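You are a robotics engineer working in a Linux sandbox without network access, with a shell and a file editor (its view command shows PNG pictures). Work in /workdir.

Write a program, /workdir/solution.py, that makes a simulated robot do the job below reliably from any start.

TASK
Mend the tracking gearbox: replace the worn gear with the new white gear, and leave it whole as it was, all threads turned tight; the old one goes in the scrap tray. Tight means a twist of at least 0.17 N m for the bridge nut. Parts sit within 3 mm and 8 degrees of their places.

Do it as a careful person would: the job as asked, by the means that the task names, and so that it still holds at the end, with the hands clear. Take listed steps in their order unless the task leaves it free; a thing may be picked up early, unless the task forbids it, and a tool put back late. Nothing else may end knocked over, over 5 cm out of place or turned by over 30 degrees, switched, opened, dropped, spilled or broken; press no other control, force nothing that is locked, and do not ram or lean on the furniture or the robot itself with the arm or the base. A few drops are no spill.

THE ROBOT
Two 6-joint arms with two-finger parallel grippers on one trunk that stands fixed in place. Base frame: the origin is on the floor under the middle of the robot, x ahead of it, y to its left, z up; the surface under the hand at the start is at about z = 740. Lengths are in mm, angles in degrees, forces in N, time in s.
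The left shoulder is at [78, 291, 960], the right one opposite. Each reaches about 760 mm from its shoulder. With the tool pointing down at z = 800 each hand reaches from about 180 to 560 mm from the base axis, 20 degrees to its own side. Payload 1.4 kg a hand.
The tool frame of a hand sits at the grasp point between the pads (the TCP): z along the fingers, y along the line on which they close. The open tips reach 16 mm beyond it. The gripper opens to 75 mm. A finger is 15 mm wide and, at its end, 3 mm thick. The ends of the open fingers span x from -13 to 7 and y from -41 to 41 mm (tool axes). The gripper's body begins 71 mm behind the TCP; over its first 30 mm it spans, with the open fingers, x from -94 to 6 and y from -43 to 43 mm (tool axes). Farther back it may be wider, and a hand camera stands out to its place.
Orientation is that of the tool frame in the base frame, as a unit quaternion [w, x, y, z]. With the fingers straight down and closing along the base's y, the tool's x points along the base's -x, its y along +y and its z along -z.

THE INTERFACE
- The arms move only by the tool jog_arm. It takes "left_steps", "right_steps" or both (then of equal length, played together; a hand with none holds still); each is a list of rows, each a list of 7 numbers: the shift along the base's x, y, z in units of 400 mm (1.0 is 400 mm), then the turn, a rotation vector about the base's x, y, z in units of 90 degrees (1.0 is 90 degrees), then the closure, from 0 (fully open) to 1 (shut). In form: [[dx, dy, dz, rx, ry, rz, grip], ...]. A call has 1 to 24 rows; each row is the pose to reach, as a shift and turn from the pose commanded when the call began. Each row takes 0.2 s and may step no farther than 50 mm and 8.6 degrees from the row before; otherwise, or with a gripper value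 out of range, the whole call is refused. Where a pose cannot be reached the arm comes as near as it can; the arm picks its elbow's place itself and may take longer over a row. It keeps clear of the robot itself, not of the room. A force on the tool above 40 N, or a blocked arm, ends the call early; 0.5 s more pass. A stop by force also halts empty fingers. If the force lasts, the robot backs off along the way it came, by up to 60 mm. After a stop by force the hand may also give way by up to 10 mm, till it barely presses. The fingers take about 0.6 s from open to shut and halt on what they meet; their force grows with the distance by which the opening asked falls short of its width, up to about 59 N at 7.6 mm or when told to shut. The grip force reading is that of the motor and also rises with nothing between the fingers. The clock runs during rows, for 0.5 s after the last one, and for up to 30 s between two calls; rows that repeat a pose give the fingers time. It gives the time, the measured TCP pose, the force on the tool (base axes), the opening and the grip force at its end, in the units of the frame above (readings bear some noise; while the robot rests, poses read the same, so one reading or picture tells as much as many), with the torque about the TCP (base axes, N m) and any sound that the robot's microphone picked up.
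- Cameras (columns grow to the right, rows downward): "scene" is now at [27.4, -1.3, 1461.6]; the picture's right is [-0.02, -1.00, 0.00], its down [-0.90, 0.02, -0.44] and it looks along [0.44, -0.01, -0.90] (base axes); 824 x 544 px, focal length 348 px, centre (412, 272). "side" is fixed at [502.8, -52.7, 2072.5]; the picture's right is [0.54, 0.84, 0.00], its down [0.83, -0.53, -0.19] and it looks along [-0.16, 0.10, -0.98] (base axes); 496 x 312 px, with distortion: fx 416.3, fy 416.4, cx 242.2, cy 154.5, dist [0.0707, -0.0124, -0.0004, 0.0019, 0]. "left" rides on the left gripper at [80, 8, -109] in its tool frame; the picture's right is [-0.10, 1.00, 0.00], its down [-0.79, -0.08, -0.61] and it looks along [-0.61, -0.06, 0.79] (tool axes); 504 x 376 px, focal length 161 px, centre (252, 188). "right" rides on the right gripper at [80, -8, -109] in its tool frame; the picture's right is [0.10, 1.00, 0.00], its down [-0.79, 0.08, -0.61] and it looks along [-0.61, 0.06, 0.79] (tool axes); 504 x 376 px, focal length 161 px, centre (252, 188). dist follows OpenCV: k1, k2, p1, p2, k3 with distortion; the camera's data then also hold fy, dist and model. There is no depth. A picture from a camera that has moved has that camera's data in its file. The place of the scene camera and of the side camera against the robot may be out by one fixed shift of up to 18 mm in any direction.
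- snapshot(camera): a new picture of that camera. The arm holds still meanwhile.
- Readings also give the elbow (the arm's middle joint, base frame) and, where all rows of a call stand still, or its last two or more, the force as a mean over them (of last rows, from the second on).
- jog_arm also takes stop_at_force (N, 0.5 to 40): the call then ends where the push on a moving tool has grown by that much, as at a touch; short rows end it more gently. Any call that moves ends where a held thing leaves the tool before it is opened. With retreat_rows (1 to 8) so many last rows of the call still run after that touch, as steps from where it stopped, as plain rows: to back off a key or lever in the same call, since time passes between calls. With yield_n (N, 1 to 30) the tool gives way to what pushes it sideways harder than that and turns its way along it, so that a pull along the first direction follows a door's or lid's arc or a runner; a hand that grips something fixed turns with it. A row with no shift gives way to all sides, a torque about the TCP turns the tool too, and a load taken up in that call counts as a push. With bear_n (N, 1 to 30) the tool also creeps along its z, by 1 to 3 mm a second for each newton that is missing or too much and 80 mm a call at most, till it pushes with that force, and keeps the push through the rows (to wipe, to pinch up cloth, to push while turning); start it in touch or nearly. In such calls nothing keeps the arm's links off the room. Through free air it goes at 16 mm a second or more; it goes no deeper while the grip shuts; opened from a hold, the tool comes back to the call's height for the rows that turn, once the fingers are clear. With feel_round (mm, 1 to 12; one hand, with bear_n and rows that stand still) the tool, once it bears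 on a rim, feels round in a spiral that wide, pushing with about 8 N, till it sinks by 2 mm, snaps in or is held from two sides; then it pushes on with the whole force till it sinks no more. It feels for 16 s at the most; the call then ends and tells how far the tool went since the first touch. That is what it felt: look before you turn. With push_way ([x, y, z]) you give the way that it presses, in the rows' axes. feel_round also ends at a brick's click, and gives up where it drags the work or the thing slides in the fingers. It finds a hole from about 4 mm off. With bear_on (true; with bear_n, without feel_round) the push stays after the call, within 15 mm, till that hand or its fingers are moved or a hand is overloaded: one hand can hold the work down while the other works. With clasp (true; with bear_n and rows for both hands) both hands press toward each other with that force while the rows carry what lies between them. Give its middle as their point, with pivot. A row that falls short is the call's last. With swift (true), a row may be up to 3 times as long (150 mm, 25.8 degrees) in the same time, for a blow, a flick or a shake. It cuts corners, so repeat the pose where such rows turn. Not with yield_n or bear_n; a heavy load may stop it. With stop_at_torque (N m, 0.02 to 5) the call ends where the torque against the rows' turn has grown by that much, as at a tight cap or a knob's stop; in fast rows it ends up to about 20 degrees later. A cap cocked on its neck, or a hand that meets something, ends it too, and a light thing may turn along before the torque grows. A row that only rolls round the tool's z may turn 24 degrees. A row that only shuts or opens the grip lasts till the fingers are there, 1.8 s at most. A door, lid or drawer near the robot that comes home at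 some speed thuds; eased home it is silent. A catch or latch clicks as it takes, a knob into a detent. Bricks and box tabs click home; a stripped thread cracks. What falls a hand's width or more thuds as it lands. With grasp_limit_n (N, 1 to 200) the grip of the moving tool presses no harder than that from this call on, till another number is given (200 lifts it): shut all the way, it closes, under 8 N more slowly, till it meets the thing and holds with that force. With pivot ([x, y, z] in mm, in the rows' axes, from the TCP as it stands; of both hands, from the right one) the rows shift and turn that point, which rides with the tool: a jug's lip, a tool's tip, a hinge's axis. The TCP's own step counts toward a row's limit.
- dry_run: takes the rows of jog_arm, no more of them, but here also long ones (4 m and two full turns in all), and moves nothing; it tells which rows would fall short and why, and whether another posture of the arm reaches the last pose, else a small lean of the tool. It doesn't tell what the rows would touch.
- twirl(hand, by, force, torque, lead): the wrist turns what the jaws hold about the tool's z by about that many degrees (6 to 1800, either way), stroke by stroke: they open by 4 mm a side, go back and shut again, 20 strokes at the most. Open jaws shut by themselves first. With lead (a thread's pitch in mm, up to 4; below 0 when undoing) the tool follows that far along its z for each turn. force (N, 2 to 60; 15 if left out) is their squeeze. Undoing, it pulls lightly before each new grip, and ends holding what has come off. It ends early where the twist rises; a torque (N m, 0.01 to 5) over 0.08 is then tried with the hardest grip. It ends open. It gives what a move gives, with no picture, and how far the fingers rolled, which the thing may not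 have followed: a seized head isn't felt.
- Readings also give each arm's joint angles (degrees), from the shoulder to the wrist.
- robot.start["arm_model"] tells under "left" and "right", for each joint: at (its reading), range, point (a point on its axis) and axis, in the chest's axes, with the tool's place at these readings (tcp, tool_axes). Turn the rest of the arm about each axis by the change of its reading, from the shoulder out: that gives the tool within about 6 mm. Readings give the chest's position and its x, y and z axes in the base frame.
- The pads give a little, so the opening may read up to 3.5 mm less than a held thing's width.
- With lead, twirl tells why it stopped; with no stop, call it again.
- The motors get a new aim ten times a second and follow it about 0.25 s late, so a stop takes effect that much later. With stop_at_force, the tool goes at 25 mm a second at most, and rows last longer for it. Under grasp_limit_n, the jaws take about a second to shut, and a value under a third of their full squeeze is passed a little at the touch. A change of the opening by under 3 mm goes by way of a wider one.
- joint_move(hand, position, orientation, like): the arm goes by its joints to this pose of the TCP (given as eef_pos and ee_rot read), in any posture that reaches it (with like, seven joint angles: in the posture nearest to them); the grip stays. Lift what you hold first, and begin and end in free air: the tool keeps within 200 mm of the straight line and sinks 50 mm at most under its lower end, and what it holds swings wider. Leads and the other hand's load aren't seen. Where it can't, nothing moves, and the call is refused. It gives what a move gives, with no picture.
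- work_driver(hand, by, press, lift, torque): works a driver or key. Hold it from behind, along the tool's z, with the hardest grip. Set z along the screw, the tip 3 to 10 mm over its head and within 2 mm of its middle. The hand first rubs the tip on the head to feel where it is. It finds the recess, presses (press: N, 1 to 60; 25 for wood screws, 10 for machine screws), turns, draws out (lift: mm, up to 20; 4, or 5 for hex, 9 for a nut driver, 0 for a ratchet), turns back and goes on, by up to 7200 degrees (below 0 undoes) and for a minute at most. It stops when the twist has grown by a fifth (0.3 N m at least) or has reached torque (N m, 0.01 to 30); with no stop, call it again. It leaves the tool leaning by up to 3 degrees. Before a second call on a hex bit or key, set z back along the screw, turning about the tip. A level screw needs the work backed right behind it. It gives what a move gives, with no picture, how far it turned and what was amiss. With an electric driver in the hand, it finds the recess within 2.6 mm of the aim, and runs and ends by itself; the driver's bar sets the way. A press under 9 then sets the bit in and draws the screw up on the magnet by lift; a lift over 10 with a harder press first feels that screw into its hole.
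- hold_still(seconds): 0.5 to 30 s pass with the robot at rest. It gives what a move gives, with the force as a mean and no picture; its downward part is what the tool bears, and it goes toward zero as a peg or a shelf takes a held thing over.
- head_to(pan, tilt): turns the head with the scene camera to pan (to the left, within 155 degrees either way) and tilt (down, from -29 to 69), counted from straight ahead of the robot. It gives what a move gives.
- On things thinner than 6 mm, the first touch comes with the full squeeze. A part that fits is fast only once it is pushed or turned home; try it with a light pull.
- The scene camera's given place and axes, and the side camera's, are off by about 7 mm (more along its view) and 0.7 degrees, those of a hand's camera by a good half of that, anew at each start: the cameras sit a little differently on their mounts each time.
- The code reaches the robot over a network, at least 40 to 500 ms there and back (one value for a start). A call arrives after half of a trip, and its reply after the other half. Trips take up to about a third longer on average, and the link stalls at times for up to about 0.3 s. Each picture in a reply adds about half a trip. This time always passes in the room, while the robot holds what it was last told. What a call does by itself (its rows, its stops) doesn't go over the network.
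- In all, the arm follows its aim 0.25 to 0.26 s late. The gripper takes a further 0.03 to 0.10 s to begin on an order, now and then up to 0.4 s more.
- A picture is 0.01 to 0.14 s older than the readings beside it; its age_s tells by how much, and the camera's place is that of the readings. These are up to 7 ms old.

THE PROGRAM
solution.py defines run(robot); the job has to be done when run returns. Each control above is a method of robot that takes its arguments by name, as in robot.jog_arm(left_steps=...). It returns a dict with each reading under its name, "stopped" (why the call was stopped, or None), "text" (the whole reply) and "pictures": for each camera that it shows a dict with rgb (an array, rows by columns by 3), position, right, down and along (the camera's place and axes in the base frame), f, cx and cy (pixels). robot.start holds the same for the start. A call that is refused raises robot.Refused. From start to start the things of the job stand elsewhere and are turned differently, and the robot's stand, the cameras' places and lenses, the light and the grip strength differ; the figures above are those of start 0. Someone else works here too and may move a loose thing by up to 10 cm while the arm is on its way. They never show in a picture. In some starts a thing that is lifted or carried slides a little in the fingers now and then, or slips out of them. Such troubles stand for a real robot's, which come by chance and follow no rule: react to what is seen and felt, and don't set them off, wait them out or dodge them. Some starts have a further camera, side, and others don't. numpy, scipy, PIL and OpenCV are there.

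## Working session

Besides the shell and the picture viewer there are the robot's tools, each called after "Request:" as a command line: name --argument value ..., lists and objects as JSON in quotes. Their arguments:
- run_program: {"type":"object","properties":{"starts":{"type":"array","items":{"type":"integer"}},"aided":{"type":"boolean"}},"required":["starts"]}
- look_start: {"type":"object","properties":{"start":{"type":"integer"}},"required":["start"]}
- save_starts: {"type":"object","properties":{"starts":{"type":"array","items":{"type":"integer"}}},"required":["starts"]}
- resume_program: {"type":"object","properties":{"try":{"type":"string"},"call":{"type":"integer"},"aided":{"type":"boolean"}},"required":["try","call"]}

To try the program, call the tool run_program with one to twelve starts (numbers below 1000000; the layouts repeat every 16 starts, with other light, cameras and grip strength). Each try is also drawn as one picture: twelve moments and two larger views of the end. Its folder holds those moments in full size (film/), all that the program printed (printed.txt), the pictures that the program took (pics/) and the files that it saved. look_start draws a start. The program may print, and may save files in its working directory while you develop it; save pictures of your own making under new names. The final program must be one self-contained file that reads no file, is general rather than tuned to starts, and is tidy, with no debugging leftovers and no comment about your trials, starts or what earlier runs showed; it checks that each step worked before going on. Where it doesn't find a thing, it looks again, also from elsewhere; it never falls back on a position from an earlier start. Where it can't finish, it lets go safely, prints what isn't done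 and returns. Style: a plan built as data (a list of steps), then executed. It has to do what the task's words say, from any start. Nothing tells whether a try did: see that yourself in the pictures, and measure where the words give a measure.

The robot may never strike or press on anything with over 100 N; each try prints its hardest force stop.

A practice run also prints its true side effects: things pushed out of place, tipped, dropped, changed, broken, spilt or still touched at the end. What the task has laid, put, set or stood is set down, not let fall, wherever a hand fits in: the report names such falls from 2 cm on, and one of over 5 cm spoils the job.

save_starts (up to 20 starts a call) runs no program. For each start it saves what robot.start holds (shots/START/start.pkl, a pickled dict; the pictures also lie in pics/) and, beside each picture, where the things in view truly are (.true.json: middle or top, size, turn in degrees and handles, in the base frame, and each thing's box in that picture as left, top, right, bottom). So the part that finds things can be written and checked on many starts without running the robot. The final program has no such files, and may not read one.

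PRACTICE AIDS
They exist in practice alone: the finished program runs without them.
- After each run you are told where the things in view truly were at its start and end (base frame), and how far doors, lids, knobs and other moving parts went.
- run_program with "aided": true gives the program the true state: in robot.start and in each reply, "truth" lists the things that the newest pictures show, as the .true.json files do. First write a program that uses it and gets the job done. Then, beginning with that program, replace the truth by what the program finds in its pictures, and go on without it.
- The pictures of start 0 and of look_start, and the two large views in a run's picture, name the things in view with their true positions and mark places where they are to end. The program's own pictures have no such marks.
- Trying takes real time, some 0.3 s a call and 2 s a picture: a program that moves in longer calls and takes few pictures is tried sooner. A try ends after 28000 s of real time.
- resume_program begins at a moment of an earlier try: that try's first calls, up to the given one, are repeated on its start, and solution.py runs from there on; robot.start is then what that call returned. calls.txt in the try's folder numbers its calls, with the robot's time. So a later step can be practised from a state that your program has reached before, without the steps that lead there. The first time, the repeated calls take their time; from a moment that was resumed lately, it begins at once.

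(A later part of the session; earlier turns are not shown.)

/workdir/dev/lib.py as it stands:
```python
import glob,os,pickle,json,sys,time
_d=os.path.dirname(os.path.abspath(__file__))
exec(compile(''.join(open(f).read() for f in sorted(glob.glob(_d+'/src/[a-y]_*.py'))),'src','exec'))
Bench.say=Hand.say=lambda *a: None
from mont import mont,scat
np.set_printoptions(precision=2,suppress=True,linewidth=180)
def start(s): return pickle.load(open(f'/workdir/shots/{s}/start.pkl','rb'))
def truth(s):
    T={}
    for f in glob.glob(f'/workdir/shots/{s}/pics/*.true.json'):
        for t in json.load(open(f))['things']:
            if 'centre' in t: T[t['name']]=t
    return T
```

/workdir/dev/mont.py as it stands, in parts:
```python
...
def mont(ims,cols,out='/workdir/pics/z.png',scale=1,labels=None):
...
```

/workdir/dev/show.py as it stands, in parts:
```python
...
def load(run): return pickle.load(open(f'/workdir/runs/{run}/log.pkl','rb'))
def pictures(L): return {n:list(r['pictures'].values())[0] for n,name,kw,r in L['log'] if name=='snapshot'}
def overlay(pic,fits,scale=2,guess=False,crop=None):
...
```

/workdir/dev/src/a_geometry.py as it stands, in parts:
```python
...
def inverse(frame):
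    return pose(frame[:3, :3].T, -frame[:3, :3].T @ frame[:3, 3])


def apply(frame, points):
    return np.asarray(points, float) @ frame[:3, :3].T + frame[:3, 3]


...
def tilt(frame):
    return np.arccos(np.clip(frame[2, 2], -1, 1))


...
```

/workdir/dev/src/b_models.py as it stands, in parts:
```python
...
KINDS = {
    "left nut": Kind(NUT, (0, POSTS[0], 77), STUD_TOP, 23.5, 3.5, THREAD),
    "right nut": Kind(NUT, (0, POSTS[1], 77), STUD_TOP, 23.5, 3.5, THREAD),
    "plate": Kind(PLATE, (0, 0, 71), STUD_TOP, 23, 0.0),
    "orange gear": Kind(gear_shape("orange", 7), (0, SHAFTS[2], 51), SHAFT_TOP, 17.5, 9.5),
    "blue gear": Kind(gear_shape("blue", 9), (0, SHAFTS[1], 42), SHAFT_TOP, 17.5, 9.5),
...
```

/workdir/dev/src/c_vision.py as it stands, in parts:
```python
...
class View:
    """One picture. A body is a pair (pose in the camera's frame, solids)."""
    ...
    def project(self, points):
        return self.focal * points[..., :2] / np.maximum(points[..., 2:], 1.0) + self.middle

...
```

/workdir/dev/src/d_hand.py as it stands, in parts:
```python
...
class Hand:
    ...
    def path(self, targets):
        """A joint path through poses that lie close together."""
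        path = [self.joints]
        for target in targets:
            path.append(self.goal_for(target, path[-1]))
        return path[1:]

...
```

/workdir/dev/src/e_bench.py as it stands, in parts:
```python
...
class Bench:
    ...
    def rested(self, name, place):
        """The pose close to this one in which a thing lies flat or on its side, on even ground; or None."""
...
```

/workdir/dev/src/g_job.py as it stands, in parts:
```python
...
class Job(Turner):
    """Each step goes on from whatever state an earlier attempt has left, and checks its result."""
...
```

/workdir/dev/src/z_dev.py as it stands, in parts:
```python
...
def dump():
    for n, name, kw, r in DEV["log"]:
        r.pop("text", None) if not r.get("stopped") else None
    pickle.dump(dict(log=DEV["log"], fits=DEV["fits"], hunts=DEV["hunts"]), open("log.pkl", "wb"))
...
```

```bash
cd /workdir/dev; cat > t29.py <<'EOF'
from show import *
import types
TRUE_NAMES = {"left nut": "bridge nut", "right nut": "bridge nut", "plate": "bridge plate", "tray": "scrap tray"}
HALF = {"left nut": 7.4, "right nut": 7.4, "plate": 3, "tray": 12.3}
def cases(pattern):
    for d in sorted(glob.glob('/workdir/runs/'+pattern)):
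        L=load(os.path.basename(d)); P=pictures(L)
        for h in L.get('hunts',[]):
            h['run']=os.path.basename(d); h['picture']=P[h['pic']]; yield h
def judge(h,place):
    name=h['name']; T=[t for t in h['truth'] or [] if 'centre' in t and t['name']==TRUE_NAMES.get(name,name)]
    mine=apply(inverse(h['state']['gearbox'])@place,(0,0,HALF.get(name,9)))
    if 'nut' in name:
        other='left nut' if name=='right nut' else 'right nut'
        if other in h['state']['seated']: T=[t for t in T if np.linalg.norm((np.array(t['centre'])-h['chassis']-KINDS[other].seat)[:2])>8]
    if not T: return 999,0
    t=min(T,key=lambda t:np.linalg.norm(np.array(t['centre'])-h['chassis']-mine))
    return np.linalg.norm(np.array(t['centre'])-h['chassis']-mine),abs(np.degrees(tilt(place))-t['tilt'])
def bench(h):
    job=Job.__new__(Job); job.__dict__.update(h['state']); job.held=None; job.hints={}; job.hand=types.SimpleNamespace(camera=h['camera'])
    v=View(h['picture']); v.free=np.unpackbits(h['free'])[:v.free.size].reshape(v.free.shape).astype(np.float32)
    return job,v
if __name__=='__main__':
    C=list(cases('015_*')); pickle.dump(C,open('/tmp/hunts.pkl','wb')); print(len(C))
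    for kind in ('nut','gear','plate'):
      for span in (400,70):
        good,bad=[],[]
        for h in C:
            if kind in h['name'] and h['span']==span and len(h['options'])>1:
                job,v=bench(h); s,p=max(h['options'][1:],key=lambda o:o[0]); d,a=judge(h,p)
                (good if d<12 and (a<20 or span==400) else bad).append('%.2f%s'%(s,'' if job.rested(h['name'],p) is not None else '*'))
        print(kind,span,'GOOD',len(good),' '.join(sorted(good)[:22])); print('     BAD',len(bad),' '.join(sorted(bad)[::-1][:22]))
EOF
timeout 500 python3 -u t29.py
```

```text
238
nut 400 GOOD 17 1.21 1.42 1.49* 1.51* 1.53 1.54 1.55 1.56 1.59 1.63 1.63 1.64 1.66 1.66 1.66 1.85 1.95
     BAD 66 1.54 1.37* 1.34* 1.33* 1.28* 1.25* 1.23* 1.21* 1.20* 1.17* 1.12* 1.12* 1.11* 1.10* 1.02 1.01* 0.99* 0.97* 0.97* 0.96 0.95* 0.94*
nut 70 GOOD 16 1.62* 1.64 1.70 1.70 1.71 1.72 1.73 1.74 1.75 1.83 1.86 1.87 1.87 1.91 1.92 1.96
     BAD 30 1.43 1.39* 1.28* 1.23* 1.19* 1.18* 1.17* 1.14* 1.13* 1.11* 1.08* 0.94* 0.83 0.82* 0.81* 0.79 0.66* 0.62 0.52* 0.49* 0.45* 0.45*
gear 400 GOOD 37 1.68 1.69 1.71 1.71 1.72 1.78 1.81 1.82 1.82 1.84 1.89 1.91 1.92 1.93 1.93 1.95 1.95 1.95 1.96 1.96 1.96 1.96
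     BAD 7 1.68* 1.45* 1.44* 1.36 1.23* 0.96* 0.18
gear 70 GOOD 37 1.43 1.52 1.56 1.58 1.59 1.61 1.61 1.67 1.68 1.73 1.75 1.76 1.77 1.78 1.80 1.83* 1.85 1.86 1.88 1.88 1.89 1.90
     BAD 8 1.70 1.58* 1.42 1.12 1.06* 1.05 1.03 0.85
plate 400 GOOD 6 1.05* 1.19 1.34* 1.48 1.62 1.83*
     BAD 2 1.45* 1.20*
plate 70 GOOD 4 1.20 1.39* 1.45 1.70*
     BAD 6 1.35* 1.27* 1.00* 0.42* 0.36 0.16*
```

```bash
cd /workdir/dev; cat > t30.py <<'EOF'
from t29 import *
C=pickle.load(open('/tmp/hunts.pkl','rb'))
def draw(h,place,scale=1):
    job,v=bench(h); back=inverse(h['camera'])
    f=dict(free=h['free'],solids=[tuple(x) for x in KINDS[h['name']].solids],others=[],frame=back@place)
    return overlay(h['picture'],[f],scale)
if __name__=='__main__':
    ims,labs=[],[]
    for k,h in enumerate(C):
        if len(h['options'])>1:
            s,p=max(h['options'][1:],key=lambda o:o[0]); d,a=judge(h,p)
            if not(d<12 and (a<20 or h['span']==400)) and (s>1.38 or 'plate' in h['name'] and s>0.9):
                ims.append(draw(h,p)); labs.append('%d %s %d %s %d %.2f d%.0f a%.0f'%(k,h['run'][9:],h['pic'],h['name'],h['span'],s,d,a))
    mont(ims,4,labels=labs,scale=0.95); print(labs)
EOF
timeout 300 python3 -u t30.py
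```

```text
['0 0 121 right nut 400 1.54 d309 a37', '54 10 430 right nut 70 1.43 d3 a180', '59 11 326 plate 70 1.35 d93 a2', '68 3 307 plate 400 1.45 d196 a4', '72 3 334 plate 400 1.20 d25 a16', '73 3 341 plate 70 1.00 d89 a14', '74 3 347 plate 70 1.27 d23 a15', '84 5 292 white gear 70 1.42 d24 a0', '95 5 479 white gear 400 1.45 d12 a3', '128 7 180 white gear 70 1.58 d294 a8', '129 7 195 white gear 400 1.44 d418 a70', '141 7 345 white gear 400 1.68 d37 a5', '142 7 350 white gear 70 1.70 d40 a90', '156 8 201 right nut 70 1.39 d899 a98']
```

View /workdir/pics/z.png

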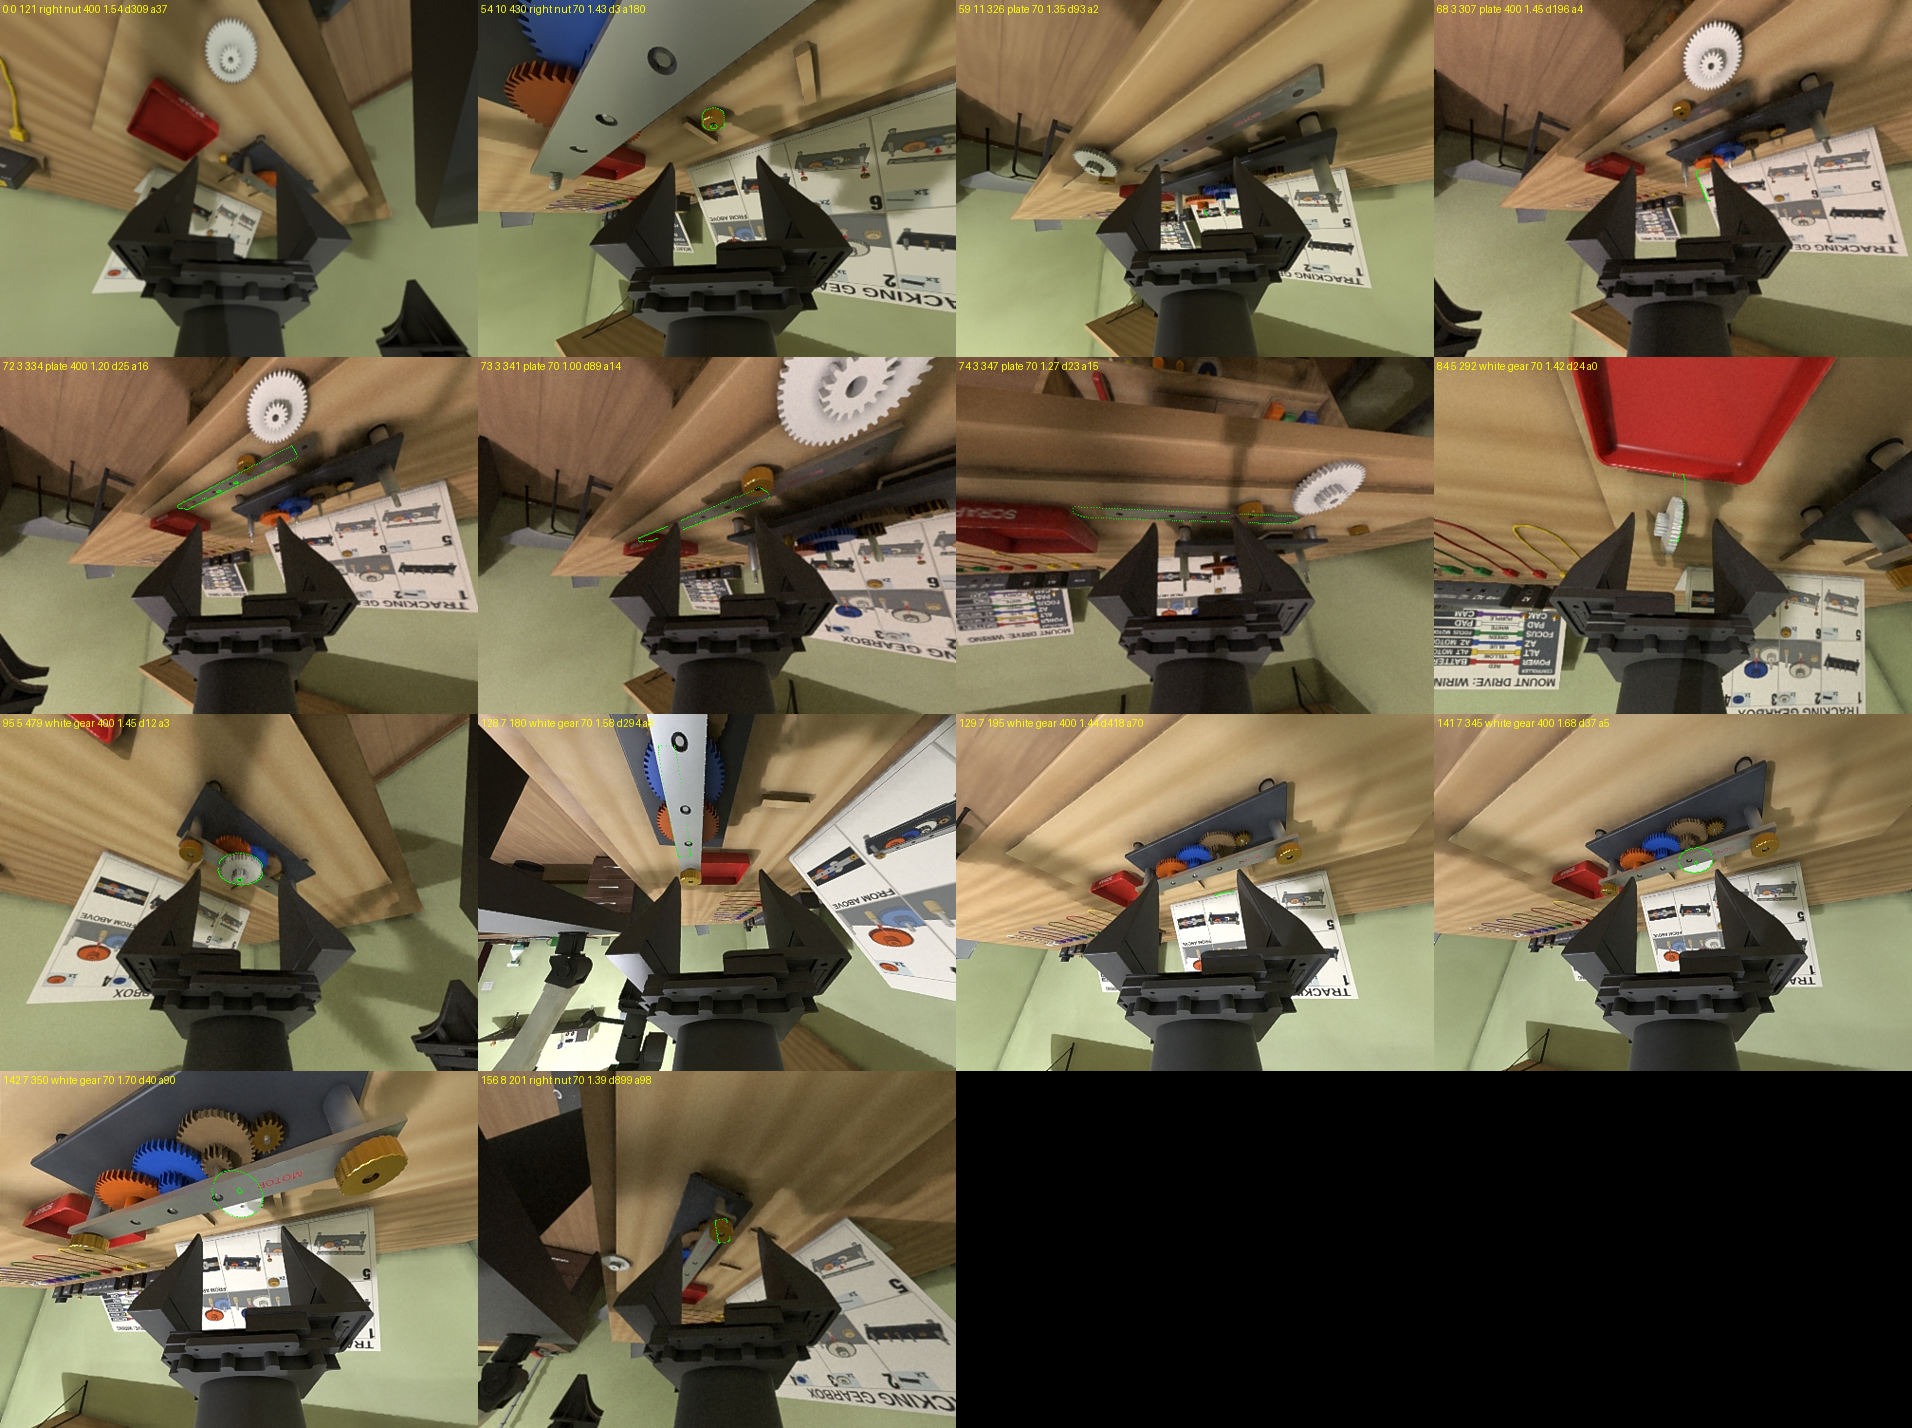

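```bash
cd /workdir/runs; awk '$1>=130 && $1<=184' 015_start6/trace.txt | cut -c1-190 | head -30; echo; awk '$1>=314 && $1<=331' 015_start6/trace.txt | cut -c1-190 | head -30; echo; awk '$1>=256 && $1<=330' 015_start1/trace.txt | cut -c1-190 | head -24; cd ../dev; python3 show.py 015_start6 -s 1 | head -1
```

```text
  130 relay right nut left -130 179.97 90.0 L gap 75.0 Fz 2 Mz 0.00 | true [-90 100   7] yaw -172 tilt 180 err [-1.3  1.4  0.4] mytilt 180.0
  137 true  167 0.52  [ 0.1  0.3  3.3 -0.3 -0.7 -0.3] L gap 38.1 Fz 2 Mz -0.01 | chassis moved [0. 0. 0.] yaw 0 tilt 0
  137 confirm right nut True 0.89 L gap 38.1 Fz 2 Mz -0.01 | true [-90 100   7] yaw -172 tilt 180 err [-6.7 -1.2  0. ] mytilt 180.0
  137 reach right nut [ -7.5  -0.9 -36.2  -0.3  -0.3  -0. ] L gap 38.1 Fz 2 Mz -0.01 | true [-90 100   7] yaw -172 tilt 180 err [-6.7 -1.2  0. ] mytilt 180.0
  141 home [-2.1  0.4 -0.8  0.2  0.3 -0.1]
  143 home [ 1.   0.5  1.6 -0.1 -0.2  0.1]
  145 home [-0.1  0.8 -0.8  0.2  0.5  0.1]
  146 true  48 0.25  [-1.3 -0.4 -0.5 -0.2 -0.7 -0.4] L gap 38.1 Fz 2 Mz -0.01 | chassis moved [0. 0. 0.] yaw 0 tilt 0
  146 confirm right nut True 0.91 L gap 38.1 Fz 2 Mz -0.01 | true [-90 100   7] yaw -172 tilt 180 err [-16.3  -5.4  -1.3] mytilt 179.9
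  152 review  347 0.93 [ 0.1 -0.4  0.1 -0.   0.   0.2] L gap 52.1 Fz -2 Mz 0.05 | chassis moved [0. 0. 0.] yaw 0 tilt 0
  165 relay right nut left -130 179.88 90.0 L gap 52.1 Fz -2 Mz 0.05 | true [-90 100   7] yaw -172 tilt 180 err [-16.3  -5.4  -1.3] mytilt 179.9
  170 true  91 0.37  [ 1.8  0.2  2.6 -0.2  0.1  0.3] L gap 38.1 Fz 2 Mz -0.01 | chassis moved [0. 0. 0.] yaw 0 tilt 0
  170 confirm right nut True 0.89 L gap 38.1 Fz 2 Mz -0.01 | true [-90 100   7] yaw -172 tilt 180 err [-5.8 -4.   0.5] mytilt 180.0
  170 reach right nut [ 10.6   0.4 -32.4  -0.3  -0.2  -0.2] L gap 38.1 Fz 2 Mz -0.01 | true [-90 100   7] yaw -172 tilt 180 err [-5.8 -4.   0.5] mytilt 180.0
  174 home [-1.2  1.6 -1.7  0.3  0.4  0.1]
  176 home [ 0.7 -1.7  0.5 -0.3 -0.4  0. ]
  178 home [-0.7  1.5  0.7  0.1  0.4 -0. ]
  181 home [ 1.6 -0.3 -1.  -0.3 -0.3  0. ]
  183 home [ 0.6 -0.1  1.5  0.1  0.1 -0.1]
  184 true  54 0.53  [10.4 -1.9  5.1  0.1  1.8  1.2] L gap 38.1 Fz 1 Mz 0.02 | chassis moved [0. 0. 0.] yaw 0 tilt 0
  184 confirm right nut True 0.81 L gap 38.1 Fz 1 Mz 0.02 | true [-90 100   7] yaw -172 tilt 180 err [-10.3  -8.2  -0.5] mytilt 179.9

  314 true  82 0.49  [-2.6  1.8 -1.8 -0.1  0.1 -0.1] L gap 75.0 Fz 2 Mz 0.01 | chassis moved [0. 0. 0.] yaw 0 tilt 0
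  314 hunt right nut span 70 score 1.64 rival 1.40 | true [-75 209  12] yaw 176 tilt 90 err [4.6 2.6 0.2] mytilt 90.0
  314 relay right nut left -45 90.04 5.0 L gap 75.0 Fz 2 Mz 0.01 | true [-75 209  12] yaw 176 tilt 90 err [4.6 2.6 0.2] mytilt 90.0
  320 true  30 0.44  [-1.9 -0.8 -2.1 -0.9 -0.   0.1] L gap 38.1 Fz 1 Mz 0.01 | chassis moved [0. 0. 0.] yaw 0 tilt 0
  320 confirm right nut True 0.66 L gap 38.1 Fz 1 Mz 0.01 | true [-75 209  12] yaw 176 tilt 90 err [5.6 8.5 0.3] mytilt 90.0
  320 reach right nut [  1.9   7.9 -34.5   0.1   0.1  -1.5] L gap 38.1 Fz 1 Mz 0.01 | true [-75 209  12] yaw 176 tilt 90 err [5.6 8.5 0.3] mytilt 90.0
  323 true  6 0.16  [ 2.1 -0.8 -0.1 -0.1  0.   0.2] L gap 38.1 Fz 0 Mz 0.04 | chassis moved [0. 0. 0.] yaw 0 tilt 0
  323 confirm right nut True 0.97 L gap 38.1 Fz 0 Mz 0.04 | true [-75 209  12] yaw 176 tilt 90 err [8.2 8.9 1.3] mytilt 90.0
  323 reach right nut [ 1.7  1.5  0.1  0.2 -0.3 -6.1] L gap 38.1 Fz 0 Mz 0.04 | true [-75 209  12] yaw 176 tilt 90 err [8.2 8.9 1.3] mytilt 90.0
  325 home [-0.7  0.2 -1.8  0.   0.2  0.2]
  326 true  17 0.42  [ 0.8 -1.6 -1.3  0.2 -0.2 -0. ] L gap 38.1 Fz 0 Mz 0.01 | chassis moved [0. 0. 0.] yaw 0 tilt 0
  326 confirm right nut True 0.95 L gap 38.1 Fz 0 Mz 0.01 | true [-75 209  12] yaw 176 tilt 90 err [9.8 7.9 1. ] mytilt 90.0
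  326 reach right nut [ 1.6 -1.1  1.5 -0.  -0.2 -3.1] L gap 38.1 Fz 0 Mz 0.01 | true [-75 209  12] yaw 176 tilt 90 err [9.8 7.9 1. ] mytilt 90.0
  328 home [ 0.3  0.4  0.7 -0.   0.2 -0.2]
  329 true  32 0.8  [-2.5  1.5 -1.4  0.8 -0.4 -0.3] L gap 38.1 Fz 2 Mz 0.00 | chassis moved [0. 0. 0.] yaw 0 tilt 0
  329 confirm right nut True 0.81 L gap 38.1 Fz 2 Mz 0.00 | true [-75 209  12] yaw 176 tilt 90 err [10.9  8.6  0.9] mytilt 90.0
  329 reach right nut [-0.3  0.6 -0.7  0.  -0.2 -5.3] L gap 38.1 Fz 2 Mz 0.00 | true [-75 209  12] yaw 176 tilt 90 err [10.9  8.6  0.9] mytilt 90.0
  331 home [ 0.2  1.   0.5  0.1 -0.1  0.1]

  256 true  404 0.82  [-0.7  0.4  0.1 -0.3  0.1  0.2] R gap 75.0 Fz 1 Mz 0.03 | chassis moved [0. 0. 0.] yaw 0 tilt 0
  256 hunt white gear span 70 score 1.91 rival 1.61 | true [  80 -120    9] yaw -154 tilt 180 err [-0.6 -0.3 -0.2] mytilt 179.6
  256 relay white gear right 155 179.63 100.0 R gap 75.0 Fz 1 Mz 0.03 | true [  80 -120    9] yaw -154 tilt 180 err [-0.6 -0.3 -0.2] mytilt 179.6
  261 true  198 0.77  [ 1.3 -0.6  1.3  0.5 -0.5 -0.1] R gap 69.9 Fz 1 Mz 0.03 | chassis moved [0. 0. 0.] yaw 0 tilt 0
  261 confirm white gear True 0.98 R gap 69.9 Fz 1 Mz 0.03 | true [  80 -120    9] yaw -154 tilt 180 err [-0.3  0.7  0. ] mytilt 180.0
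  261 reach white gear [  0.1   0.8 -37.4   0.1  -0.1   0.1] R gap 69.9 Fz 1 Mz 0.03 | true [  80 -120    9] yaw -154 tilt 180 err [-0.3  0.7  0. ] mytilt 180.0
  265 home [ 1.3  0.1 17.5  1.3  0.1 -0.4]
  267 home [ 1.  -0.1 16.3  1.3  0.2 -0.4]
  269 home [ 1.  -0.1 15.4  1.5  0.3 -0.5]
  271 home [ 1.1  0.2 14.4  1.5  0.5 -0.6]
  273 home [ 1.1  0.4 13.4  1.7  0.9 -0.6]
  274 true  112 0.51  [ 0.6 -2.2 -0.7  0.6  0.4 -0.5] R gap 70.3 Fz 23 Mz 0.32 | chassis moved [0. 0. 0.] yaw 0 tilt 0
  274 confirm white gear True 1.0 R gap 70.3 Fz 23 Mz 0.32 | true [  80 -119    9] yaw -154 tilt 180 err [-1.2  1.9  0. ] mytilt 180.0
  274 reach white gear [ -2.    1.8 -13.4  -1.8  -0.9   0.6] R gap 70.3 Fz 23 Mz 0.32 | true [  80 -119    9] yaw -154 tilt 180 err [-1.2  1.9  0. ] mytilt 180.0
  276 home [ 1.8 -1.  13.1  1.8  0.5 -0.7]
  278 home [ 1.8 -0.7 12.4  1.5  0.6 -0.7]
  280 home [ 1.1 -0.2 10.   1.4  0.6 -0.6]
  282 home [ 0.   0.1  7.9  1.3  0.4 -0.4]
  283 home [-7.7  5.8 20.3  3.4  3.1 -0.4]
  284 true  184 0.76  [-0.5 -2.5  0.3  0.3  0.5 -0.4] R gap 70.1 Fz 4 Mz 0.01 | chassis moved [0. 1. 0.] yaw 0 tilt 0
  284 confirm white gear True 0.97 R gap 70.1 Fz 4 Mz 0.01 | true [  80 -120    9] yaw -154 tilt 180 err [-0.6  0.9  0. ] mytilt 180.0
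  284 reach white gear [  8.5  -5.8 -20.7  -3.5  -3.2   0.5] R gap 70.1 Fz 4 Mz 0.01 | true [  80 -120    9] yaw -154 tilt 180 err [-0.6  0.9  0. ] mytilt 180.0
  286 home [-6.2  2.9 18.2  2.2  1.7 -0.4]
  288 home [-3.9  1.9 16.5  1.5  1.8 -0.2]
[5, 8, 12, 15, 19, 26, 30, 34, 38, 43, 48, 52, 56, 60, 65, 69, 74, 79, 84, 89, 92, 97, 100, 103, 107, 117, 120, 124, 137, 146, 152, 170, 184, 190, 205, 211, 215, 218, 232, 239, 246, 265, 274, 280, 283, 286, 292, 296, 299, 306, 310, 314, 320, 323, 326, 329, 339, 342, 345, 348, 353, 362, 365, 368, 373, 379, 384, 388, 394, 398, 401, 407, 410, 415, 419, 431, 434, 437, 454, 460, 463, 466, 472, 479, 483, 487, 492, 495, 498, 503, 508, 511, 515, 526, 530, 535, 544, 545, 546, 547, 548, 549, 550]
```

```bash
cd /workdir/dev; cat > t31.py <<'EOF'
from t30 import *
ims,labs=[],[]
for k,h in enumerate(C):
    s,p=max(h['options'],key=lambda o:o[0])
    if p is None and h['run'] not in ('015_start8',) and 'plate' not in h['name']:
        T=[t for t in h['truth'] or [] if 'centre' in t and t['name']==TRUE_NAMES.get(h['name'],h['name'])]
        T=[np.array(t['centre'])-h['chassis'] for t in T]; T=[c for c in T if np.linalg.norm(c-(0,105,84))>8]
        c=apply(inverse(h['state']['gearbox']),h['centre'])
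        if T and np.linalg.norm((T[0]-c)[:2])<90:
            job,v=bench(h); im=Image.fromarray(np.asarray(h['picture']['rgb'],np.uint8)); d=ImageDraw.Draw(im)
            x,y=v.project(apply(inverse(h['camera'])@h['state']['gearbox'],T[0])); d.rectangle([x-20,y-20,x+20,y+20],outline=(0,255,0))
            ims.append(im); labs.append('%d %s %d %s %d %s %.2f'%(k,h['run'][9:],h['pic'],h['name'],h['span'],T[0].astype(int),max([o[0] for o in h['options'][1:]]+[0])))
mont(ims[:16],4,labels=labs,scale=0.9); print(labs)
EOF
timeout 300 python3 -u t31.py
```

```text
['34 10 161 right nut 400 [-101 -235   12] 0.88', '35 10 164 right nut 400 [-101 -235   12] 0.54', '43 10 302 right nut 400 [ -98 -249   13] 0.41', '44 10 305 right nut 400 [ -98 -249   13] 0.74', '52 10 418 right nut 400 [101 -32   7] 0.66', '96 5 482 white gear 70 [ -5 -36  86] 1.06', '124 7 157 white gear 400 [-88 269  27] 0.18']
```

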